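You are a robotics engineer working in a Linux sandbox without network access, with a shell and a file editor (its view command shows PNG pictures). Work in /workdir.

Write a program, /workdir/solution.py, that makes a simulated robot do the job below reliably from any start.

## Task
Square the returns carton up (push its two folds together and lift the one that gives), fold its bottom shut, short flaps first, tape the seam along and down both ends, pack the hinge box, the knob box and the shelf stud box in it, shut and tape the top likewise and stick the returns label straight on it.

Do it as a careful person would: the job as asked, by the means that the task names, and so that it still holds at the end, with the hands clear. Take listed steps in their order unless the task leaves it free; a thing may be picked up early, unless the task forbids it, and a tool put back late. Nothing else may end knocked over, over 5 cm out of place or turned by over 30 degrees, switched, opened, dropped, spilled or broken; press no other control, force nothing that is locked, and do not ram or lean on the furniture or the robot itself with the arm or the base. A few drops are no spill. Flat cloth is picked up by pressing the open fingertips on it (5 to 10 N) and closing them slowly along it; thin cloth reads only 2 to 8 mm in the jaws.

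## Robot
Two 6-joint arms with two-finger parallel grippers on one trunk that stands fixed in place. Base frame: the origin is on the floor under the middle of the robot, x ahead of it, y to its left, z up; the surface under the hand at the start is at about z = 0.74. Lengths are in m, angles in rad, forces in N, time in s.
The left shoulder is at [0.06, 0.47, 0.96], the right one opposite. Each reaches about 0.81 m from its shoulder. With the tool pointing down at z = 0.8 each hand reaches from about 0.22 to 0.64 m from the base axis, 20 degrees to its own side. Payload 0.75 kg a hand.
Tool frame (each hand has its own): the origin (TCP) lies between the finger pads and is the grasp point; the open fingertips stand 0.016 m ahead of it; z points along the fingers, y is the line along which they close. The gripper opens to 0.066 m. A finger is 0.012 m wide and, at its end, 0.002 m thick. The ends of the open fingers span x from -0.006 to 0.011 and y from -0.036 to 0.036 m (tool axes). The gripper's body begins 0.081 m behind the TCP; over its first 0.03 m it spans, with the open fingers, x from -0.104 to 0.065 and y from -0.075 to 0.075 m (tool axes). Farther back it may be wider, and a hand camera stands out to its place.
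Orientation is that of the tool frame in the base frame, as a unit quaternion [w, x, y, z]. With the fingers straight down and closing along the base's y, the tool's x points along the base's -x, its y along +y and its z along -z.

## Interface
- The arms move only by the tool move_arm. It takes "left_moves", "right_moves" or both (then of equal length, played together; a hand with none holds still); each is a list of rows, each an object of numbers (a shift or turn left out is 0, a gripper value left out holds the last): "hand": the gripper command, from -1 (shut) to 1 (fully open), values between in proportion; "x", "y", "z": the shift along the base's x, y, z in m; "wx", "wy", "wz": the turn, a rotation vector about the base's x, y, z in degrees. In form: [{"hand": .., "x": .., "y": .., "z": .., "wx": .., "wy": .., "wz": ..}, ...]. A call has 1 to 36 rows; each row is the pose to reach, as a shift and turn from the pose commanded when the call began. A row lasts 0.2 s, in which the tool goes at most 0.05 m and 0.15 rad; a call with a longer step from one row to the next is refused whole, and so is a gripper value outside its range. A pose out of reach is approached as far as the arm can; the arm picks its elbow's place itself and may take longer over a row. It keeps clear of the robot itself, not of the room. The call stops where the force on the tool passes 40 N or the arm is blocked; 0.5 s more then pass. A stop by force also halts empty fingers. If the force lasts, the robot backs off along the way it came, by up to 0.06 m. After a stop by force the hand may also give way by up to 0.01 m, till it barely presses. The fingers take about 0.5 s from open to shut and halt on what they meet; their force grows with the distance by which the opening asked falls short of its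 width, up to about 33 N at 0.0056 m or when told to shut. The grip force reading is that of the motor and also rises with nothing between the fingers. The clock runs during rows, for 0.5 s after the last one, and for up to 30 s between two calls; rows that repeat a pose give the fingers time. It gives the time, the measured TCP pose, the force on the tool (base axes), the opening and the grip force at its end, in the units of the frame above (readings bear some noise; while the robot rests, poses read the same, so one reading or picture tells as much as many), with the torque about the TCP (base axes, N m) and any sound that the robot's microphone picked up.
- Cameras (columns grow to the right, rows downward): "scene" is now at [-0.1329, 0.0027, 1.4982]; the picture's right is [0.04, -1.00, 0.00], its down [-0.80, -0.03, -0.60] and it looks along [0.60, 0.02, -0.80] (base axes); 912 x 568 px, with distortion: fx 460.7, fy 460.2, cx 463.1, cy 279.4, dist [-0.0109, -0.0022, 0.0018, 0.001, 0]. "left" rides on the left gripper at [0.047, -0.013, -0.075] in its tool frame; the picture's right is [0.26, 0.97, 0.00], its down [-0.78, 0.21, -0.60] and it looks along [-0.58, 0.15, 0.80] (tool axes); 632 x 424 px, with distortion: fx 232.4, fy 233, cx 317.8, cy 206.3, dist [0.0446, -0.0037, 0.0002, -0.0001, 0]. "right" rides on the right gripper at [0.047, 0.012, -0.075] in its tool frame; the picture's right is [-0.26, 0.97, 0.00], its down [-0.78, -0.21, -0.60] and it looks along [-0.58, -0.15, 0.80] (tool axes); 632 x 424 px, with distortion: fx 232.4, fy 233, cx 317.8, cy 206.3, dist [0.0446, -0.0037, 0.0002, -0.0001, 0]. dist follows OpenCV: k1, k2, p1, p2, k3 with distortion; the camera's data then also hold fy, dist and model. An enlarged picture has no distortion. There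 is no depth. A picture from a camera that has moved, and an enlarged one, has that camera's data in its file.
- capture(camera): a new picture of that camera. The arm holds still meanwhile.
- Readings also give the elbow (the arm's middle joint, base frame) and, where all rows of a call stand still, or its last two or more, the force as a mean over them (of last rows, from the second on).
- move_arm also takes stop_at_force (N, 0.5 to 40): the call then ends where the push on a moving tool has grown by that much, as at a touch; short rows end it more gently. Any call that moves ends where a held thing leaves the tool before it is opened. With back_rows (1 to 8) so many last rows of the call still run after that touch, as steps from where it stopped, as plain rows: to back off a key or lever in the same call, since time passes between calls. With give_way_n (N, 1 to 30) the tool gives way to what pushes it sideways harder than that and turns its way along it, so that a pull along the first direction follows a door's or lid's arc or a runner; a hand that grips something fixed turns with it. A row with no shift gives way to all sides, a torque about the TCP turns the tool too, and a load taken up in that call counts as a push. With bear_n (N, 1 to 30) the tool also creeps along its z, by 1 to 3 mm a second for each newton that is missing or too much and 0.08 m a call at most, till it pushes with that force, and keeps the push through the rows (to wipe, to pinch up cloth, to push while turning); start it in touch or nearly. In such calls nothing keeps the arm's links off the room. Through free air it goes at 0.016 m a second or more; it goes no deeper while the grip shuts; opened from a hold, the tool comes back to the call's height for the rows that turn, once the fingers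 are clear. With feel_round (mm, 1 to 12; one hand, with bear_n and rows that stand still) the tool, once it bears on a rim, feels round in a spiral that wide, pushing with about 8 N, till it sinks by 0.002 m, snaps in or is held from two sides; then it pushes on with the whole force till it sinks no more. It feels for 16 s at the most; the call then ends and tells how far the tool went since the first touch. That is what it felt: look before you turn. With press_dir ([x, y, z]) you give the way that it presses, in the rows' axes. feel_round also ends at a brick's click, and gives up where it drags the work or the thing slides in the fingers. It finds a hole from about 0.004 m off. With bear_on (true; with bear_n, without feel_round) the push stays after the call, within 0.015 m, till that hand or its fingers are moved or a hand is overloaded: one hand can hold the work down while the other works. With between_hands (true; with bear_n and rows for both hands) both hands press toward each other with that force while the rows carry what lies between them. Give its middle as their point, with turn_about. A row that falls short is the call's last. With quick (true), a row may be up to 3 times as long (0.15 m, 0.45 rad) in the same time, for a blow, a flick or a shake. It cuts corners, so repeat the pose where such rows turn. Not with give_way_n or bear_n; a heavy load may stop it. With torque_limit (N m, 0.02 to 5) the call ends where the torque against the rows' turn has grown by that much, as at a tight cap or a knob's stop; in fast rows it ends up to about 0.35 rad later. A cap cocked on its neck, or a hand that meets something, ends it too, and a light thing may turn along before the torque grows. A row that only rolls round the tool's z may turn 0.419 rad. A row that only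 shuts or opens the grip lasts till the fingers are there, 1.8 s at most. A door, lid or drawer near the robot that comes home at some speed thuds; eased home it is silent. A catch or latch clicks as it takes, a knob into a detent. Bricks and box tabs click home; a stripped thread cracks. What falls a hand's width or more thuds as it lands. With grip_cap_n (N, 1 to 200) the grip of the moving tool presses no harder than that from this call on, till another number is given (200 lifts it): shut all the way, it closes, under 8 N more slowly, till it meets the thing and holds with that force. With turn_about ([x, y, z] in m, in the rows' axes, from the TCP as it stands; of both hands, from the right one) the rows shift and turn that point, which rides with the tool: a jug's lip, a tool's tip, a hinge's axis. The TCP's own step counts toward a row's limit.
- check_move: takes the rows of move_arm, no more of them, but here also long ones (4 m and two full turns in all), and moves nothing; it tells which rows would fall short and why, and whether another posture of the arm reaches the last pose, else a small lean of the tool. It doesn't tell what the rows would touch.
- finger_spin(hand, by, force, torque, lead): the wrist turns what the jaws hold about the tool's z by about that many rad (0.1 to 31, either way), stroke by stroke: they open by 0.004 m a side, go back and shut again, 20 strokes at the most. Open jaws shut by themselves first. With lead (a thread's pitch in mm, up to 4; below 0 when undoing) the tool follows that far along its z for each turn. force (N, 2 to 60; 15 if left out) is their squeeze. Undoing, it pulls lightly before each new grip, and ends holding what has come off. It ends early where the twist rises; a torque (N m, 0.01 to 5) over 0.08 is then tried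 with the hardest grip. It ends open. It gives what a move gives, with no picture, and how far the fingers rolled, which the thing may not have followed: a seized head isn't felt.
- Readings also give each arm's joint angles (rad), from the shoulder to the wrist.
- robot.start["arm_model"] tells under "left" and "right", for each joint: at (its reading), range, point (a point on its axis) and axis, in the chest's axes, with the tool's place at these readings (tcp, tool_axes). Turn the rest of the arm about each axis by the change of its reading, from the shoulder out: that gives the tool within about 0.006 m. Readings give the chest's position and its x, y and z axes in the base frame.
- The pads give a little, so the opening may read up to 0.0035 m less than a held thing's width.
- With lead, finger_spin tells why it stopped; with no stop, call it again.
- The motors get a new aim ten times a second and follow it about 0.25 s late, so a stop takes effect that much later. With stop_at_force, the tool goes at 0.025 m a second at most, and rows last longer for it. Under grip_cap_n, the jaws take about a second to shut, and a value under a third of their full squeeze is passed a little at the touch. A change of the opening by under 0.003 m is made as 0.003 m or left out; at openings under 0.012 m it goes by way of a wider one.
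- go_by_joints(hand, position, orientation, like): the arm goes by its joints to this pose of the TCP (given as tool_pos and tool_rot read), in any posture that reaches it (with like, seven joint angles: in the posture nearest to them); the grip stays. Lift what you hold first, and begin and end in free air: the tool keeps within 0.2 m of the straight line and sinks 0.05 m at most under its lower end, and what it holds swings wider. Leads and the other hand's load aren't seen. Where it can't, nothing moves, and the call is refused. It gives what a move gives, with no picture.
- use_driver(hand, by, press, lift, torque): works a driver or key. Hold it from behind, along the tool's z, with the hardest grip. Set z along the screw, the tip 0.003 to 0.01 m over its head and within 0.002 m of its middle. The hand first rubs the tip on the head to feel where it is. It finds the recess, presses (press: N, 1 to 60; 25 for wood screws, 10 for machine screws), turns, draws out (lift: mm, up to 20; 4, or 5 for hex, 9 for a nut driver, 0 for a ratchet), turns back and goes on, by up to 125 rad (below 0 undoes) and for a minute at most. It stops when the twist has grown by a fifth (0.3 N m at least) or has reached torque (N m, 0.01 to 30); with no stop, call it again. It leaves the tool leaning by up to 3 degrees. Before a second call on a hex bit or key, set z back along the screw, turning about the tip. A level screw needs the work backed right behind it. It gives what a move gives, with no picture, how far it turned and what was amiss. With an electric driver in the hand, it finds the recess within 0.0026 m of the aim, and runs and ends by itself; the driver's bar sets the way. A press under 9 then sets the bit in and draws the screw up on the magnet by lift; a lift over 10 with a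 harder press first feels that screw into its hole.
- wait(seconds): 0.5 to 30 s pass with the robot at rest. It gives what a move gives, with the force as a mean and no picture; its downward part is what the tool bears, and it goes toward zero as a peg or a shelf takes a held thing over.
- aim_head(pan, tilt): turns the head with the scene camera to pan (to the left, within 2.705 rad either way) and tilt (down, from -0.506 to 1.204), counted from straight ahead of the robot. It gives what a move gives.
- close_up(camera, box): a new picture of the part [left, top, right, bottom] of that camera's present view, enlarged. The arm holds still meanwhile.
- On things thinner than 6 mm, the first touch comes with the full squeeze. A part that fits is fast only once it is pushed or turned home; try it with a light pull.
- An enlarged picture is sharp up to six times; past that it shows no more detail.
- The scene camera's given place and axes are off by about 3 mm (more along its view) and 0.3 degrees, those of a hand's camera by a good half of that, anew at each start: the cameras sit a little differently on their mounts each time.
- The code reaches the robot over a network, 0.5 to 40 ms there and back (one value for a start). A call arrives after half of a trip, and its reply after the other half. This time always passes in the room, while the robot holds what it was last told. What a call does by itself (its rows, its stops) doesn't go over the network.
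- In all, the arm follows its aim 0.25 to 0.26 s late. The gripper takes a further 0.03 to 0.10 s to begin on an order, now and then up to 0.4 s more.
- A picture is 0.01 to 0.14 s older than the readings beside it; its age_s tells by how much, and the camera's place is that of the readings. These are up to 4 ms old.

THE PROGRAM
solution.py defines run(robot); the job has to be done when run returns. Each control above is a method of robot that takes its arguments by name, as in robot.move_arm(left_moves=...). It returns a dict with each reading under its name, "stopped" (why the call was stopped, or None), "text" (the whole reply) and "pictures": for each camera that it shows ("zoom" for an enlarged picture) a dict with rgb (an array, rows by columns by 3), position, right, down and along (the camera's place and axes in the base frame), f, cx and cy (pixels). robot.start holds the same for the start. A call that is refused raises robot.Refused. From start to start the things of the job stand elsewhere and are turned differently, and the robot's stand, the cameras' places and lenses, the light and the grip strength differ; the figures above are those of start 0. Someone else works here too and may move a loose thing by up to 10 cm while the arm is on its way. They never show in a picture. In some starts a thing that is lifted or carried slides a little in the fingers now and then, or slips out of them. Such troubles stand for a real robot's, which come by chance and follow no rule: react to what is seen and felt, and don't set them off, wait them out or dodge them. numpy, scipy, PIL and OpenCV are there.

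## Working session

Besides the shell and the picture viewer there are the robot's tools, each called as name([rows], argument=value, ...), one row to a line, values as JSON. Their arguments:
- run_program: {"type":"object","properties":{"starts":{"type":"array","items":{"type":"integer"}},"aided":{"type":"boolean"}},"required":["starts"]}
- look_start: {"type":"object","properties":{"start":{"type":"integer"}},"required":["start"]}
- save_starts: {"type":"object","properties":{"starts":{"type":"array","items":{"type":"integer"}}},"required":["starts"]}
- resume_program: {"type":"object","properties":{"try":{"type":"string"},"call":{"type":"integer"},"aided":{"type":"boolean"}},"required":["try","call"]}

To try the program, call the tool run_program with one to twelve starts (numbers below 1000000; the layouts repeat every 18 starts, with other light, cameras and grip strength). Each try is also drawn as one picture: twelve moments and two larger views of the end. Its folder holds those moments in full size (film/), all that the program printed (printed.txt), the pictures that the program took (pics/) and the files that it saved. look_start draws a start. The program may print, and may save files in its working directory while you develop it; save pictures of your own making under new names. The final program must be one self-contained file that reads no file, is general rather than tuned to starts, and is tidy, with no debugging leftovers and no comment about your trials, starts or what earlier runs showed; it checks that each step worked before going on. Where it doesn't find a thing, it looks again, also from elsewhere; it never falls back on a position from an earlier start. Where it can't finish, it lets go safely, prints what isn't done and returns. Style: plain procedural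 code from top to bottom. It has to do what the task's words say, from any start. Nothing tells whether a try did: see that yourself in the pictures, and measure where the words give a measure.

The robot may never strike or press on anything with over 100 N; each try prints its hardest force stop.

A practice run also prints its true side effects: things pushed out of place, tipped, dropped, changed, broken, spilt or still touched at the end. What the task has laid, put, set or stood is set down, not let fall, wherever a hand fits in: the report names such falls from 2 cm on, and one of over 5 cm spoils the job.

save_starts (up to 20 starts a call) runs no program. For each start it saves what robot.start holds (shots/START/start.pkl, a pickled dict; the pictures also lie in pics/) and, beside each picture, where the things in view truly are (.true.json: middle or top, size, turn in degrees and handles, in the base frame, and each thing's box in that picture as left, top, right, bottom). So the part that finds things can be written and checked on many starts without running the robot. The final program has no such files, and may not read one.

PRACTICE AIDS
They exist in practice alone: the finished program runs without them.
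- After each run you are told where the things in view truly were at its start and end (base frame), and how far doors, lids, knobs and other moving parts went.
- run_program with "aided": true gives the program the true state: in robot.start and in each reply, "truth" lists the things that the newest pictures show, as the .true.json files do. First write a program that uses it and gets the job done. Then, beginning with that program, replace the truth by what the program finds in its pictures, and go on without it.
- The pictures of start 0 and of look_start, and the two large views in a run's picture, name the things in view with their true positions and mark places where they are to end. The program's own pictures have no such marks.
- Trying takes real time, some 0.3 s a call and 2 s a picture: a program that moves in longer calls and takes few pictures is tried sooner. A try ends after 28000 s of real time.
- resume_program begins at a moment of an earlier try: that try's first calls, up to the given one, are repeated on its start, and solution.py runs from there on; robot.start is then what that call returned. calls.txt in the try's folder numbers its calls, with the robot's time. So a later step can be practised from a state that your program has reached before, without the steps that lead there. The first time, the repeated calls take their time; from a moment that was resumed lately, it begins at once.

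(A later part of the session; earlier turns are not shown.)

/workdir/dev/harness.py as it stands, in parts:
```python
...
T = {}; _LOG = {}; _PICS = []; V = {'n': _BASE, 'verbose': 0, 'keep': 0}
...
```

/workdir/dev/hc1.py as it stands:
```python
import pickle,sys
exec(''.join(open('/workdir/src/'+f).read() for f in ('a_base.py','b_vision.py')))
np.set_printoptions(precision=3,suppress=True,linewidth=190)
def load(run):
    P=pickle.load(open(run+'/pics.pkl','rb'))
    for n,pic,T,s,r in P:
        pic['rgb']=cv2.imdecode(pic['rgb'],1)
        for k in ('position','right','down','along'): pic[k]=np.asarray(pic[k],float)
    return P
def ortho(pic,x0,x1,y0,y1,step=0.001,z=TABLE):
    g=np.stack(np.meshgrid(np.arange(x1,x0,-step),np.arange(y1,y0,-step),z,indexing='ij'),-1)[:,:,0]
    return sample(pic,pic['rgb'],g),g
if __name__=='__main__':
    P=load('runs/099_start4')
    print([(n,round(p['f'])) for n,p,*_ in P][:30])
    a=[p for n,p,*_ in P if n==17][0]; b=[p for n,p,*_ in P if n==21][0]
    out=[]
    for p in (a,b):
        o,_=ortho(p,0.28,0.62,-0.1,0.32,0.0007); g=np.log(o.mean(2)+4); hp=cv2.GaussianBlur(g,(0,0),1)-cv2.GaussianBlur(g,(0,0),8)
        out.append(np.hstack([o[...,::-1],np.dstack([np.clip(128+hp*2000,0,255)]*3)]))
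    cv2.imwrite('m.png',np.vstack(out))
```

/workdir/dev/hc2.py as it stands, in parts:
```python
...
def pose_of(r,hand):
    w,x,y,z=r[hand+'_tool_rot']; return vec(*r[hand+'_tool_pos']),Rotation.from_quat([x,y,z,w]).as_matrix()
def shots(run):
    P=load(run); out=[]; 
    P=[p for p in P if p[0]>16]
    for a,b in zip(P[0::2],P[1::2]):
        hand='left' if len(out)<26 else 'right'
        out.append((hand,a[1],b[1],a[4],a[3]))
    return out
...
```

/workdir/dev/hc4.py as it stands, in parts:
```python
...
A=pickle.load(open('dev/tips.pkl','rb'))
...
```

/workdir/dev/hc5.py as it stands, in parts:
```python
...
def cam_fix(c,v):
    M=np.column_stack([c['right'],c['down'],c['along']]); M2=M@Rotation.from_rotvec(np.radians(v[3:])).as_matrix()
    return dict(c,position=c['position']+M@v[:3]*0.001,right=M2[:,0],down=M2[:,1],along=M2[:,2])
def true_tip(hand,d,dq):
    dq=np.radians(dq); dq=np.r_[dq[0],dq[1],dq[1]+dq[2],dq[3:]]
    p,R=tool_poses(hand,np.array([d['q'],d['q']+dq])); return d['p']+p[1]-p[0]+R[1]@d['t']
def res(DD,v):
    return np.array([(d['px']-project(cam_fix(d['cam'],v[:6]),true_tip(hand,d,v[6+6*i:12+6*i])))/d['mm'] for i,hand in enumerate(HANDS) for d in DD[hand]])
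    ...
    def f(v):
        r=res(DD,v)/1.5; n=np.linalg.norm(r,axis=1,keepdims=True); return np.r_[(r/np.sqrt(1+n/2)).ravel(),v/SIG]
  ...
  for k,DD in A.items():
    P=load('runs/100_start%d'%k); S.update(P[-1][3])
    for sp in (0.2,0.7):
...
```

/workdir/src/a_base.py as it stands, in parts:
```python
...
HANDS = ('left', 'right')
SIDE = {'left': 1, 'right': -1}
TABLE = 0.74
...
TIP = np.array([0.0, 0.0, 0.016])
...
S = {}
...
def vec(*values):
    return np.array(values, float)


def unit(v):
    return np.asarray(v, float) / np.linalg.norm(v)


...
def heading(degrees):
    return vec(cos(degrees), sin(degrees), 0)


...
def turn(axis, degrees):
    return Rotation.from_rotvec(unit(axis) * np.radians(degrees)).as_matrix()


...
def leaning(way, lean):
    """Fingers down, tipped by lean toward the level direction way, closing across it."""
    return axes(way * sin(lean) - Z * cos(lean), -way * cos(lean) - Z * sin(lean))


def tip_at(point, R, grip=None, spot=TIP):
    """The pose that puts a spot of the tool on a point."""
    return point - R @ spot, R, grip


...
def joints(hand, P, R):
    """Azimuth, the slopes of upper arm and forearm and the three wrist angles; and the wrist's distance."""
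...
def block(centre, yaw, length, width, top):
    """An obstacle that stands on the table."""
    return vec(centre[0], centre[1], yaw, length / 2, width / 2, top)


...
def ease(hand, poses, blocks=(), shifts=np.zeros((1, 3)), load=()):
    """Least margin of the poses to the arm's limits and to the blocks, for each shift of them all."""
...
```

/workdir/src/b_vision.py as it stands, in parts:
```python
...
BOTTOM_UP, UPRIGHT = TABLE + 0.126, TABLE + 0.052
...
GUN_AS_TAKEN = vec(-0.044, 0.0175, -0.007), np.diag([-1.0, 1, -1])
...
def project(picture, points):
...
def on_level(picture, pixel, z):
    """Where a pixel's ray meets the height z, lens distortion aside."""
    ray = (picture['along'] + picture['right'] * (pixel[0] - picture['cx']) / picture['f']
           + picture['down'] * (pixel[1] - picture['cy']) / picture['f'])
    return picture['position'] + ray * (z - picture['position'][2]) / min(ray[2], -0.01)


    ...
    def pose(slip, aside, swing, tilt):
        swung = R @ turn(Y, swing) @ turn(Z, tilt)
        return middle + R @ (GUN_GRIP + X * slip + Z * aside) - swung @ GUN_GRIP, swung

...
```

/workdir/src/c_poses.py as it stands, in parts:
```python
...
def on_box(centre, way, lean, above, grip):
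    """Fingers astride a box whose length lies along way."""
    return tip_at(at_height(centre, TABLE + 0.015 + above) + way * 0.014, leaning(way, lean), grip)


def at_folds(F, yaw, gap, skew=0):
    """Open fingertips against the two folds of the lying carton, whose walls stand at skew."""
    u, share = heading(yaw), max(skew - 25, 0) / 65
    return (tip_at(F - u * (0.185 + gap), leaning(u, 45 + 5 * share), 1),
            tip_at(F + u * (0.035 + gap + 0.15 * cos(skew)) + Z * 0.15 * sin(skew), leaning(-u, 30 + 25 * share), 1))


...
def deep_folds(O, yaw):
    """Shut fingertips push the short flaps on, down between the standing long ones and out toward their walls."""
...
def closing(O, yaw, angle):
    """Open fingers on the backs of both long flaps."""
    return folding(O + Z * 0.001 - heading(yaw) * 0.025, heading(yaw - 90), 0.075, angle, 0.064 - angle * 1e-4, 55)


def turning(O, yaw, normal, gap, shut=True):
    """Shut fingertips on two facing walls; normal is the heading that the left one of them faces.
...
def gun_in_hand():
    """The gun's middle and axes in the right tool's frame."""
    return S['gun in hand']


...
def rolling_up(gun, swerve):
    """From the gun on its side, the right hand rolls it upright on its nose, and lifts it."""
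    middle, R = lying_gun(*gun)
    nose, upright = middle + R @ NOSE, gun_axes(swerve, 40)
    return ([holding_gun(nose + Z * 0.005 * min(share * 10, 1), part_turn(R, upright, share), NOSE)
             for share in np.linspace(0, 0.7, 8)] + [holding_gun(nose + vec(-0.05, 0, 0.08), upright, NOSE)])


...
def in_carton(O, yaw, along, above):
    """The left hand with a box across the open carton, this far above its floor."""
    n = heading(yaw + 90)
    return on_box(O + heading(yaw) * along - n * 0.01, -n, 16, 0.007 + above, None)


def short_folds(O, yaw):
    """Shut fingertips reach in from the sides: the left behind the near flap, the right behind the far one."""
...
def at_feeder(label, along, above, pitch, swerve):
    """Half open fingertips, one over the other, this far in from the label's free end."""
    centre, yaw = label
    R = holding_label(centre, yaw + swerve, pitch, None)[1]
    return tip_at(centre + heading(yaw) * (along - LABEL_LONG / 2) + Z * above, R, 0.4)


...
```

```bash
cd /workdir && ls runs/100_start1; grep -o "_PLAN = .*_TRACE" solution.py | cut -c1-2500; cat dev/hc2.py; sed -n 1,30p dev/hc4.py
```

```text
calls.txt
film
film.png
log.txt
pics
pics.pkl
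printed.txt
solution.py
states.pkl
_PLAN = 'V["keep"]=1\nsurvey()\nrng=np.random.default_rng(3)\nfor hand in HANDS:\n    k=0\n    while k<26:\n        side=SIDE[hand]\n        if k<20: P=vec(rng.uniform(0.28,0.5),rng.uniform(-0.25,0.05),rng.uniform(0.8,0.93)); way=heading(-side*90+rng.uniform(-55,55)); lean=rng.uniform(8,65)\n        else: P=vec(rng.uniform(0.33,0.55),side*rng.uniform(0.25,0.55) if side<0 else rng.uniform(0.1,0.35),rng.uniform(0.84,0.9)); way=heading(rng.uniform(-150,150)); lean=rng.uniform(5,30)\n        R=leaning(way,lean)\n        if k%3==2 and k<20: R=R@turn(Z,rng.choice([-90,90,-45,45]))\n        pose=tip_at(P,R,1)\n        if ease(hand,[pose],obstacles())[0]<0.02: continue\n        k+=1\n        travel(**{hand:pose},exact=False); call("wait",seconds=0.6)\n        look_close(P-R[:,2]*0.02,0.2); call("capture",camera=hand)\n    stand_clear([hand])\n'; _TRACE
exec(open('/workdir/dev/hc1.py').read().split(chr(10)+'if __name__')[0])
def pose_of(r,hand):
    w,x,y,z=r[hand+'_tool_rot']; return vec(*r[hand+'_tool_pos']),Rotation.from_quat([x,y,z,w]).as_matrix()
def shots(run):
    P=load(run); out=[]; 
    P=[p for p in P if p[0]>16]
    for a,b in zip(P[0::2],P[1::2]):
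        hand='left' if len(out)<26 else 'right'
        out.append((hand,a[1],b[1],a[4],a[3]))
    return out
FING=np.array([(x,y,z) for x,y,z in ((-0.003,0.033,0.016),(0.007,0.033,0.016),(-0.003,0.035,0.016),(0.007,0.035,0.016),(0.027,0.033,-0.055),(-0.027,0.033,-0.055),(0.02,0.05,-0.055),(-0.02,0.05,-0.055))])
if __name__=='__main__':
    sh=shots('runs/100_start4'); tiles=[]
    for hand,z,h,r,s in sh[:12]+sh[26:38]:
        p,R=pose_of(r,hand); im=z['rgb'][...,::-1].copy()
        for sg in (1,-1):
            q=project(z,p+(FING*[1,sg,1])@R.T); cv2.polylines(im,[cv2.convexHull(q.astype(np.int32))],True,(0,255,0),1)
        c=project(z,p-R[:,2]*0.02).astype(int); H,W=im.shape[:2]; x0=np.clip(c[0]-380,0,W-760); y0=np.clip(c[1]-330,0,max(H-660,0))
        tiles.append(cv2.resize(im[y0:y0+660,x0:x0+760],(304,264),interpolation=cv2.INTER_AREA))
    print(im.shape)
    cv2.imwrite('m.png',np.vstack([np.hstack(tiles[i:i+6]) for i in range(0,24,6)]))
exec(open('/workdir/dev/hc3.py').read().split(chr(10)+'if __name__')[0])
A=pickle.load(open('dev/tips.pkl','rb'))
def resid(D,hand,model,v,spread=0):
    out=[]
    for d in D:
        t=d['t']*[1,1+spread/0.0338,1]
        if model=='none': P=d['p']+d['R']@t
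        if model=='shift': P=d['p']+d['R']@t+v[:3]*0.01
        if model in('joints','j+s'):
            dq=np.radians(v[:6]); dq=np.r_[dq[0],dq[1],dq[1]+dq[2],dq[3:]]
            p0,R0=tool_poses(hand,d['q'][None]); p,R=tool_poses(hand,(d['q']+dq)[None]); P=d['p']+p[0]-p0[0]+R[0]@t
            if model=='j+s': P=P+v[6:9]*0.01
        out.append((d['px']-project(d['cam'],P))/d['mm'])
    return np.array(out)
if __name__=='__main__':
  for k,DD in A.items():
    for hand in HANDS:
        D=DD[hand]; print(k,hand,len(D),'raw rms %.1f'%np.sqrt((resid(D,hand,'none',0)**2).sum(1).mean()))
        for model,n in (('shift',3),('joints',6),('j+s',9)):
            f=lambda v:np.r_[resid(D,hand,model,v,v[-1]*0.001).ravel(),v*0.7]
            v=least_squares(f,np.zeros(n+1),loss='soft_l1',f_scale=1.5).x; e=np.linalg.norm(resid(D,hand,model,v,v[-1]*0.001),axis=1)
            print('    %-7s med %.1f p90 %.1f'%(model,np.median(e),np.percentile(e,90)),np.round(v,1))
```

```bash
cd /workdir && grep -n "come to stand" -B7 runs/099_start*/log.txt | cut -c1-170 | head -50; sed -n 36,56p runs/099_start4/calls.txt | cut -c1-260; python3 - <<'P'
exec(open('dev/hc1.py').read().split("if __name__")[0])
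P=load('runs/100_start1')
for n,p,*_ in P[:4]: print(n,p['along'],p['cx'],p['cy'],p['f'],p['rgb'].shape)
P
```

```text
runs/099_start0/log.txt-5-   shelf stud box #13 [0.533 0.035] -64 err [ 2. -3.] -0.5
runs/099_start0/log.txt-6-   carton #15 [ 0.374 -0.216] -89.8 [] m0.95   
runs/099_start0/log.txt-7-   carton #16 [ 0.374 -0.216] -89.8 [] m0.95   
runs/099_start0/log.txt-8-MARK 16 survey t=5 real=21  
runs/099_start0/log.txt-9-   knob box #17 [0.327 0.055] 24 err [ 2. -3.] 0.0
runs/099_start0/log.txt-10-   took knob box 24 16 #27 l[0.324 0.057 0.801] lag[  1 -10  15] F[ 0  2 -3] o44 r[ 0.284 -0.624  1.034] lag[-3 -1 -4] F[ 3 -2  1] o66
runs/099_start0/log.txt-11-      box-tip [ 4.  7. -7.] 2
runs/099_start0/log.txt:12:Trying again, because the knob box has not come to stand
--
runs/099_start1/log.txt-335-      box-tip [ 7.  5. -7.] 1
runs/099_start1/log.txt-336-   carton #907 [ 0.372 -0.05 ] -6.4 [-58. -49.   3.  -6.] m0.95 err [ 8. -2.] -0.4  th87.5 bt=-52 fb=90 ft=-64 lb=90 
runs/099_start1/log.txt-337-MARK 923 pack_box t=1296 real=1429 O[ 0.365 -0.049  0.792] y174.0 t[-0. -0.  1.] th87.5 bb=90 bt=-52 fb=90 ft=-64 lb=90 
runs/099_start1/log.txt-338-   knob box #924 [0.299 0.355] -88 err [ 8. -2.] -0.4
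runs/099_start1/log.txt-339-   took knob box -88 16 #933 l[0.283 0.35  0.811] lag[ 6 -2  1] F[-1  0 -4] o44 r[ 0.352 -0.215  0.938] lag[ 2 -1  0] F[3 3 0] o66
runs/099_start1/log.txt-340-      box-tip [ 8.  2. -9.] 1
runs/099_start1/log.txt-341-   carton #934 [ 0.373 -0.051] -6.4 [-60. -48.  -2.  -4.] m0.93 err [ 8. -2.] -0.4  th87.5 bt=-52 fb=90 ft=-64 lb=90 
runs/099_start1/log.txt:342:Trying again, because the knob box has not come to stand
--
runs/099_start4/log.txt-10-   took knob box 10 16 #28 l[0.386 0.1   0.801] lag[  5 -11  17] F[ 0  0 -4] o44 r[ 0.282 -0.623  1.036] lag[-1 -2 -6] F[ 3 -1  2] o66
runs/099_start4/log.txt-11-      box-tip [ 8. 12. -7.] 3
runs/099_start4/log.txt-12-   knob box #43 [0.363 0.282] 28 err [ 8. -4.] -0.2
runs/099_start4/log.txt-13-MARK 43 shift_box t=43 real=51  
runs/099_start4/log.txt-14-   knob box #44 [0.363 0.282] 28 err [ 8. -4.] -0.0
runs/099_start4/log.txt-15-   took knob box 28 16 #52 l[0.353 0.282 0.809] lag[ 7 -7  7] F[ 0  0 -3] o45 r[ 0.282 -0.623  1.036] lag[-1 -2 -6] F[ 3 -2  1] o66
runs/099_start4/log.txt-16-      box-tip [ 5. 10. -7.] 2
runs/099_start4/log.txt:17:Trying again, because the knob box has not come to stand
runs/099_start4/log.txt-18-   STOP #82 stopped in row 1 (left hand): the force on the tool passed its limit at 40 N (the readings are from after the stop); the commanded 
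runs/099_start4/log.txt-19-   knob box #88 [0.369 0.281] 28 err [ 8. -4.] -0.4
runs/099_start4/log.txt-20-   took knob box 28 16 #96 l[0.362 0.28  0.809] lag[ 4 -3  8] F[ 0  0 -3] o45 r[ 0.281 -0.626  1.032] lag[ 1  1 -2] F[ 2 -2  1] o66
runs/099_start4/log.txt-21-      box-tip [ 6.  9. -6.] 2
runs/099_start4/log.txt:22:Trying again, because the knob box has not come to stand
runs/099_start4/log.txt-23-   STOP #126 stopped in row 1 (left hand): the force on the tool passed its limit at 41 N (the readings are from after the stop); the commanded
runs/099_start4/log.txt-24-   knob box #132 [0.374 0.28 ] 29 err [ 8. -3.] 0.1
runs/099_start4/log.txt-25-   took knob box 29 16 #142 l[0.368 0.279 0.808] lag[ 4 -3 10] F[ 1  0 -4] o45 r[ 0.281 -0.626  1.032] lag[ 0  1 -2] F[3 0 2] o66
runs/099_start4/log.txt-26-      box-tip [ 7.  9. -5.] 2
runs/099_start4/log.txt:27:Stopped, because the knob box has not come to stand. Not done: clearing the table, squaring the carton up, folding its bottom shut, taping its 
36 31.8 s move_arm
37 32.5 s move_arm
38 33.8 s move_arm
39 34.5 s move_arm
40 36.2 s move_arm
41 37.2 s move_arm
42 42.7 s move_arm
43 42.8 s close_up
44 42.9 s close_up
45 45.9 s move_arm
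46 46.9 s move_arm
47 46.9 s capture
48 47.7 s move_arm
49 47.7 s capture
50 49.1 s move_arm
51 51.6 s move_arm
52 52.8 s move_arm
53 58.5 s move_arm
54 59.5 s move_arm
55 60.2 s move_arm
56 61.1 s move_arm
3 [ 0.619 -0.062 -0.783] 463.1 279.4 397.2 (568, 912, 3)
4 [ 0.619 -0.062 -0.783] 463.1 279.4 397.2 (568, 912, 3)
5 [ 0.619 -0.062 -0.783] 1017.3 239.9 1603.4 (572, 912, 3)
6 [ 0.619 -0.062 -0.783] 463.1 279.4 397.2 (568, 912, 3)
```

```bash
cd /workdir && cat > dev/hc6.py <<'P'
exec(open('/workdir/dev/hc5.py').read().split(chr(10)+'if __name__')[0])
exec(open('/workdir/src/c_poses.py').read())
S['gun in hand']=GUN_AS_TAKEN
cam=load('runs/100_start1')[0][1]; cam={k:cam[k] for k in ('position','right','down','along','f','cx','cy')}
# detection rate against view angle
for k,DD in A.items():
    sh=shots('runs/100_start%d'%k); rows=[]
    for i,(hand,z,h,r,s) in enumerate(sh):
        p,R=pose_of(r,hand); ang=np.degrees(np.arccos(R[:,2]@unit(p-z['position']))); n=sum(d['i']==i%26 for d in DD[hand]); rows.append((round(ang),n))
    print(k,sorted(rows))
SIG=np.r_[3,3,7,0.3,0.3,0.3,[0.4,0.4,0.4,2,2,3]*2]
def jac(f):
    return np.array([(f(np.eye(18)[i]*0.1)-f(np.zeros(18))).ravel()/0.1 for i in range(18)]).T
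def obs(hand,pose):
    p,R,_=pose; return [dict(t=t,p=p,R=R,q=joints(hand,p,R)[0],px=np.zeros(2),mm=cam['f']/((p-cam['position'])@cam['along'])/1000,cam=cam) for t in TIPS]
O=vec(0.38,-0.08,UPRIGHT)
work=[(h,p) for pair in [closing(O,-10,60),short_folds(O,-10)[6],deep_folds(O+Z*0.07,-90)[3],turning(O,0,90,0),at_folds(vec(.38,-.1,TABLE),-90,0)] for h,p in zip(HANDS,pair)]+[('right',rolling_up((0.42,-0.5,0,1),-30)[0]),('left',on_box(vec(.38,.25,0),heading(20),16,0,1)),('left',at_feeder((vec(.48,.2,.815),0),0,0,25,0)),('left',in_carton(O,-10,0,0))]
def werr(v):
    out=[]
    for h,(p,R,_) in work:
        i=HANDS.index(h); P=true_tip(h,dict(q=joints(h,p,R)[0],p=p,t=TIP),v[6+6*i:12+6*i]); c=cam_fix(cam,v[:6]); P0=p+R@TIP
        out.append((P-on_level(c,project(cam,P0),P0[2]))*1000)
    return np.array(out)
W=jac(werr)
def quality(poses):
    J=jac(lambda v:res({h:[d for hh,p in poses if hh==h for d in obs(h,p)] for h in HANDS},v))/2.0
    C=np.linalg.inv(J.T@J+np.diag(SIG**-2.0)); return np.sqrt(np.diag(W@C@W.T).reshape(-1,3))
print('prior',np.sqrt(np.diag(W@np.diag(SIG**2)@W.T).reshape(-1,3)).mean(0))
def design(tab):
    poses=[]
    for x,y,way,lean,roll in tab:
        for h in HANDS:
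            s=SIDE[h]; pose=tip_at(vec(x,y*s-0.05,0.875),leaning(heading(way*s),lean)@turn(Z,roll*s),1)
            poses.append((h,pose)); print('   %s ease %.0f view %.0f'%(h[0],1000*ease(h,[pose],[block((-0.1,0),0,0.57,1.4,0.83)])[0],np.degrees(np.arccos(pose[1][:,2]@unit(pose[0]-cam['position'])))),end='')
        print('  ',x,y,way,lean,roll)
    q=quality(poses); print(q.mean(0),q.max(0))
design([(0.42,0.1,-90,60,0),(0.42,0.1,-60,45,45),(0.42,0.1,-120,40,-45),(0.36,0.1,-90,15,0),(0.36,0.1,-90,65,80),(0.46,0.16,-100,35,0),(0.46,0.3,-130,20,-60),(0.36,0.34,30,10,0),(0.36,0.36,-120,35,0),(0.38,0.4,-70,10,0)])
P
python3 dev/hc6.py
```

```text
1 [(26, 1), (27, 1), (27, 1), (30, 2), (33, 1), (35, 1), (35, 2), (38, 1), (38, 1), (39, 1), (39, 2), (40, 2), (41, 1), (41, 2), (43, 2), (45, 2), (48, 2), (49, 2), (50, 2), (50, 2), (50, 2), (51, 2), (51, 2), (51, 2), (52, 2), (52, 2), (55, 2), (55, 2), (56, 1), (57, 2), (58, 2), (58, 2), (59, 2), (60, 2), (60, 2), (61, 2), (64, 2), (65, 2), (66, 1), (66, 2), (67, 2), (70, 2), (70, 2), (74, 2), (75, 2), (76, 2), (78, 2), (79, 2), (79, 2), (80, 2), (81, 2), (84, 2)]
2 [(26, 1), (27, 1), (27, 1), (30, 2), (33, 1), (35, 0), (35, 1), (38, 0), (38, 1), (38, 2), (39, 2), (40, 2), (41, 1), (41, 2), (43, 2), (45, 2), (48, 2), (49, 2), (50, 1), (50, 2), (50, 2), (51, 1), (51, 1), (51, 2), (52, 2), (52, 2), (55, 2), (55, 2), (56, 2), (56, 2), (58, 2), (58, 2), (59, 2), (60, 1), (60, 2), (61, 1), (64, 2), (65, 1), (65, 2), (66, 2), (67, 2), (70, 2), (70, 2), (74, 1), (75, 2), (77, 2), (78, 2), (79, 2), (79, 2), (80, 2), (80, 2), (83, 2)]
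4 [(25, 1), (25, 1), (25, 1), (30, 2), (31, 1), (33, 1), (35, 2), (38, 1), (38, 1), (39, 1), (39, 1), (39, 2), (41, 1), (42, 0), (43, 2), (45, 2), (47, 2), (48, 2), (49, 2), (49, 2), (51, 1), (51, 1), (51, 2), (52, 2), (52, 2), (52, 2), (54, 2), (55, 2), (56, 2), (57, 1), (57, 2), (58, 2), (58, 2), (59, 1), (60, 2), (60, 2), (64, 2), (65, 2), (65, 2), (66, 2), (67, 2), (70, 2), (70, 2), (73, 2), (75, 2), (77, 2), (78, 2), (78, 2), (79, 2), (80, 2), (80, 2), (85, 2)]
prior [10.043  8.332  5.199]
   l ease 40 view 73   r ease 40 view 78   0.42 0.1 -90 60 0
   l ease 11 view 45   r ease 27 view 50   0.42 0.1 -60 45 45
   l ease 40 view 72   r ease 40 view 76   0.42 0.1 -120 40 -45
   l ease 40 view 43   r ease 40 view 46   0.36 0.1 -90 15 0
   l ease 40 view 76   r ease 40 view 82   0.36 0.1 -90 65 80
   l ease 40 view 65   r ease 40 view 68   0.46 0.16 -100 35 0
   l ease 40 view 65   r ease 40 view 68   0.46 0.3 -130 20 -60
   l ease 40 view 33   r ease 40 view 36   0.36 0.34 30 10 0
   l ease 40 view 77   r ease 40 view 80   0.36 0.36 -120 35 0
   l ease 40 view 49   r ease 40 view 52   0.38 0.4 -70 10 0
[1.823 1.185 2.318] [2.196 1.961 2.858]
```

```bash
cd /workdir && for s in 1 2; do echo == $s; grep -vE "^    #|sight|rolled|choose" runs/099_start$s/log.txt | sed -n '/sink_short/,/take_gun/p' | head -24 | cut -c1-170; done; sed -n 196,218p runs/099_start2/calls.txt | tr '\n' ';'
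```

```text
== 1
MARK 150 sink_short_flaps t=248 real=248 O[ 0.349 -0.091  0.866] y-87.0 t[-0. -0. -1.] th87.8 lb=91 rb=92 
   carton #151 [ 0.357 -0.091] -87.6 [  0. -17.  94.  90.] m0.96 err [ 9. -0.] -0.6  th87.8 lb=91 rb=92 
   carton #155 [ 0.41  -0.063] -47.5 [ 7.  2. 92. 92.] m0.94 err [12. -7.] 0.5  th87.4 lb=91 rb=92 
   carton #160 [ 0.401 -0.092] -12.8 [ 0.  1. 88. 93.] m0.91 err [ 8. -3.] -0.8  th87.4 lb=91 rb=92 
   carton #164 [ 0.401 -0.09 ] -11.4 [-0.  2. 89. 90.] m0.90 err [ 7. -2.] 0.6  th87.4 lb=91 rb=92 
   carton #168 [ 0.4   -0.092] -11.3 [-0.  2. 89. 93.] m0.91 err [ 7. -2.] 0.7  th87.4 lb=91 rb=92 
   carton #172 [ 0.401 -0.091] -10.7 [ 0.  1. 90. 91.] m0.91 err [ 8. -3.] 0.3  th87.4 lb=91 rb=92 
   carton #176 [ 0.4   -0.091] -10.9 [ 0.  2. 89. 92.] m0.91 err [ 7. -3.] 0.1  th87.4 lb=91 rb=92 
   carton #180 [ 0.4   -0.092] -10.8 [ 1.  1. 88. 92.] m0.92 err [ 7. -3.] 0.2  th87.4 lb=91 rb=92 
   carton #184 [ 0.4   -0.091] -10.6 [-0.  2. 89. 90.] m0.91 err [ 8. -3.] -0.6  th87.4 lb=91 rb=92 
MARK 184 arrange t=293 real=296 O[ 0.392 -0.088  0.866] y-10.0 t[-0. -0. -1.] th87.4 lb=91 rb=92 
   carton #185 [ 0.4   -0.091] -10.6 [ 1.  1. 89. 91.] m0.92 err [ 8. -3.] -0.6  th87.4 lb=91 rb=92 
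Trying again, because the long flaps have not come down
   MOVED #203 returns carton [ 99. 101.   0.] 19 hand 0.52
   carton #204 [0.475 0.031] 6.4 [10.  1. 88. 87.] m0.89   
   carton #209 [0.466 0.007] 38.3 [34. 39. 82. 84.] m0.96 err [ 6. -4.] -0.7  th87.4 bb=48 fb=42 lb=90 rb=92 
   carton #214 [0.473 0.027] 89.7 [43. -3. 93. 91.] m0.94 err [ 8. -1.] -1.3  th87.4 bb=48 fb=42 lb=90 rb=92 
   carton #219 [0.474 0.028] 90.2 [43. -2. 89. 88.] m0.94 err [ 8. -2.] -0.8  th87.4 bb=48 fb=42 lb=90 rb=92 
MARK 219 arrange t=342 real=345 O[0.465 0.03  0.866] y91.0 t[-0. -0. -1.] th87.4 bb=48 fb=42 lb=90 rb=92 
   carton #220 [0.473 0.029] -89.9 [-3. 42. 90. 89.] m0.94 err [ 8. -1.] -0.9  th87.4 bb=48 fb=42 lb=90 rb=92 
MARK 225 sink_short_flaps t=373 real=373 O[0.403 0.023 0.866] y90.0 t[-0. -0. -1.] th87.6 bb=48 fb=38 lb=90 rb=92 
   carton #226 [0.411 0.023] -90.6 [-19.  39.  84.  86.] m0.95 err [8. 0.] -0.6  th87.6 bb=48 fb=38 lb=90 rb=92 
   carton #230 [0.456 0.015] -51.0 [ 7. 40. 82. 81.] m0.96 err [10. -5.] -1.0  th87.4 bb=48 fb=38 lb=90 rb=92 
   carton #235 [ 0.417 -0.065] -10.5 [12. 11. 88. 90.] m0.90 err [ 9. -4.] -1.5  th87.4 bb=48 fb=38 lb=90 rb=92 
== 2
MARK 188 sink_short_flaps t=298 real=295 O[ 0.385 -0.073  0.866] y-92.0 t[-0. -0. -1.] th87.6 lb=93 rb=92 
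   carton #189 [ 0.388 -0.079] -93.7 [ 4.  0. 91. 90.] m0.97 err [ 3. -7.] -1.7  th87.6 lb=93 rb=92 
   carton #194 [ 0.445 -0.046] -42.6 [ 2.  1. 87. 94.] m0.94 err [ 8. -9.] -0.6  th87.4 lb=93 rb=92 
   carton #198 [ 0.436 -0.087] -19.0 [-0.  1. 90. 90.] m0.93 err [ 2. -6.] -0.0  th87.4 lb=93 rb=92 
MARK 198 arrange t=317 real=314 O[ 0.434 -0.081  0.866] y-19.0 t[-0. -0. -1.] th87.4 lb=93 rb=92 
   carton #199 [ 0.437 -0.087] -19.0 [ 0.  1. 91. 90.] m0.93 err [ 2. -6.] 0.0  th87.4 lb=93 rb=92 
   carton #215 [ 0.447 -0.09 ] -17.2 [] m0.85 err [ 3. -7.] -0.2  th92.4 bb=90 bt=-3 fb=38 ft=8 lb=99 rb=92 
MARK 215 fold_long t=334 real=336 O[ 0.444 -0.084  0.866] y-17.0 t[-0. -0. -1.] th92.4 bb=90 bt=-3 fb=38 ft=8 lb=99 rb=92 
   gun [ 0.497 -0.464] 4 err [  4. -11.] 0.1 1
   STOP #220 stopped in row 5 (right hand): the force on the tool passed its limit at 49 N (the readings are from after the stop); the commanded pose is now the measured 
Trying again, because the fingers have missed the handle of the tape gun
   gun [ 0.509 -0.464] 4 err [  4. -11.] -0.0 1
   STOP #229 stopped in row 5 (right hand): the force on the tool passed its limit at 49 N (the readings are from after the stop); the commanded pose is now the measured 
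Trying again, because the fingers have missed the handle of the tape gun
   gun [ 0.521 -0.467] 6 err [  5. -11.] 0.4 1
   STOP #238 stopped in row 5 (right hand): the force on the tool passed its limit at 43 N (the readings are from after the stop); the commanded pose is now the measured 
Stopped, because the fingers have missed the handle of the tape gun. Not done: taping its bottom, packing the boxes, folding its top shut, taping its top, labelling it.
196 314.1 s move_arm;197 316.8 s move_arm;198 316.8 s close_up;199 317.0 s close_up;200 318.5 s move_arm;201 319.3 s move_arm;202 320.0 s move_arm;203 321.5 s move_arm;204 322.4 s move_arm;205 323.3 s move_arm;206 324.5 s move_arm;207 325.4 s move_arm;208 326.3 s move_arm;209 327.2 s move_arm;210 328.2 s move_arm;211 329.1 s move_arm;212 331.6 s move_arm;213 332.9 s move_arm;214 333.8 s move_arm;215 333.9 s close_up;216 334.0 s close_up;217 337.5 s move_arm;218 338.2 s move_arm;
```

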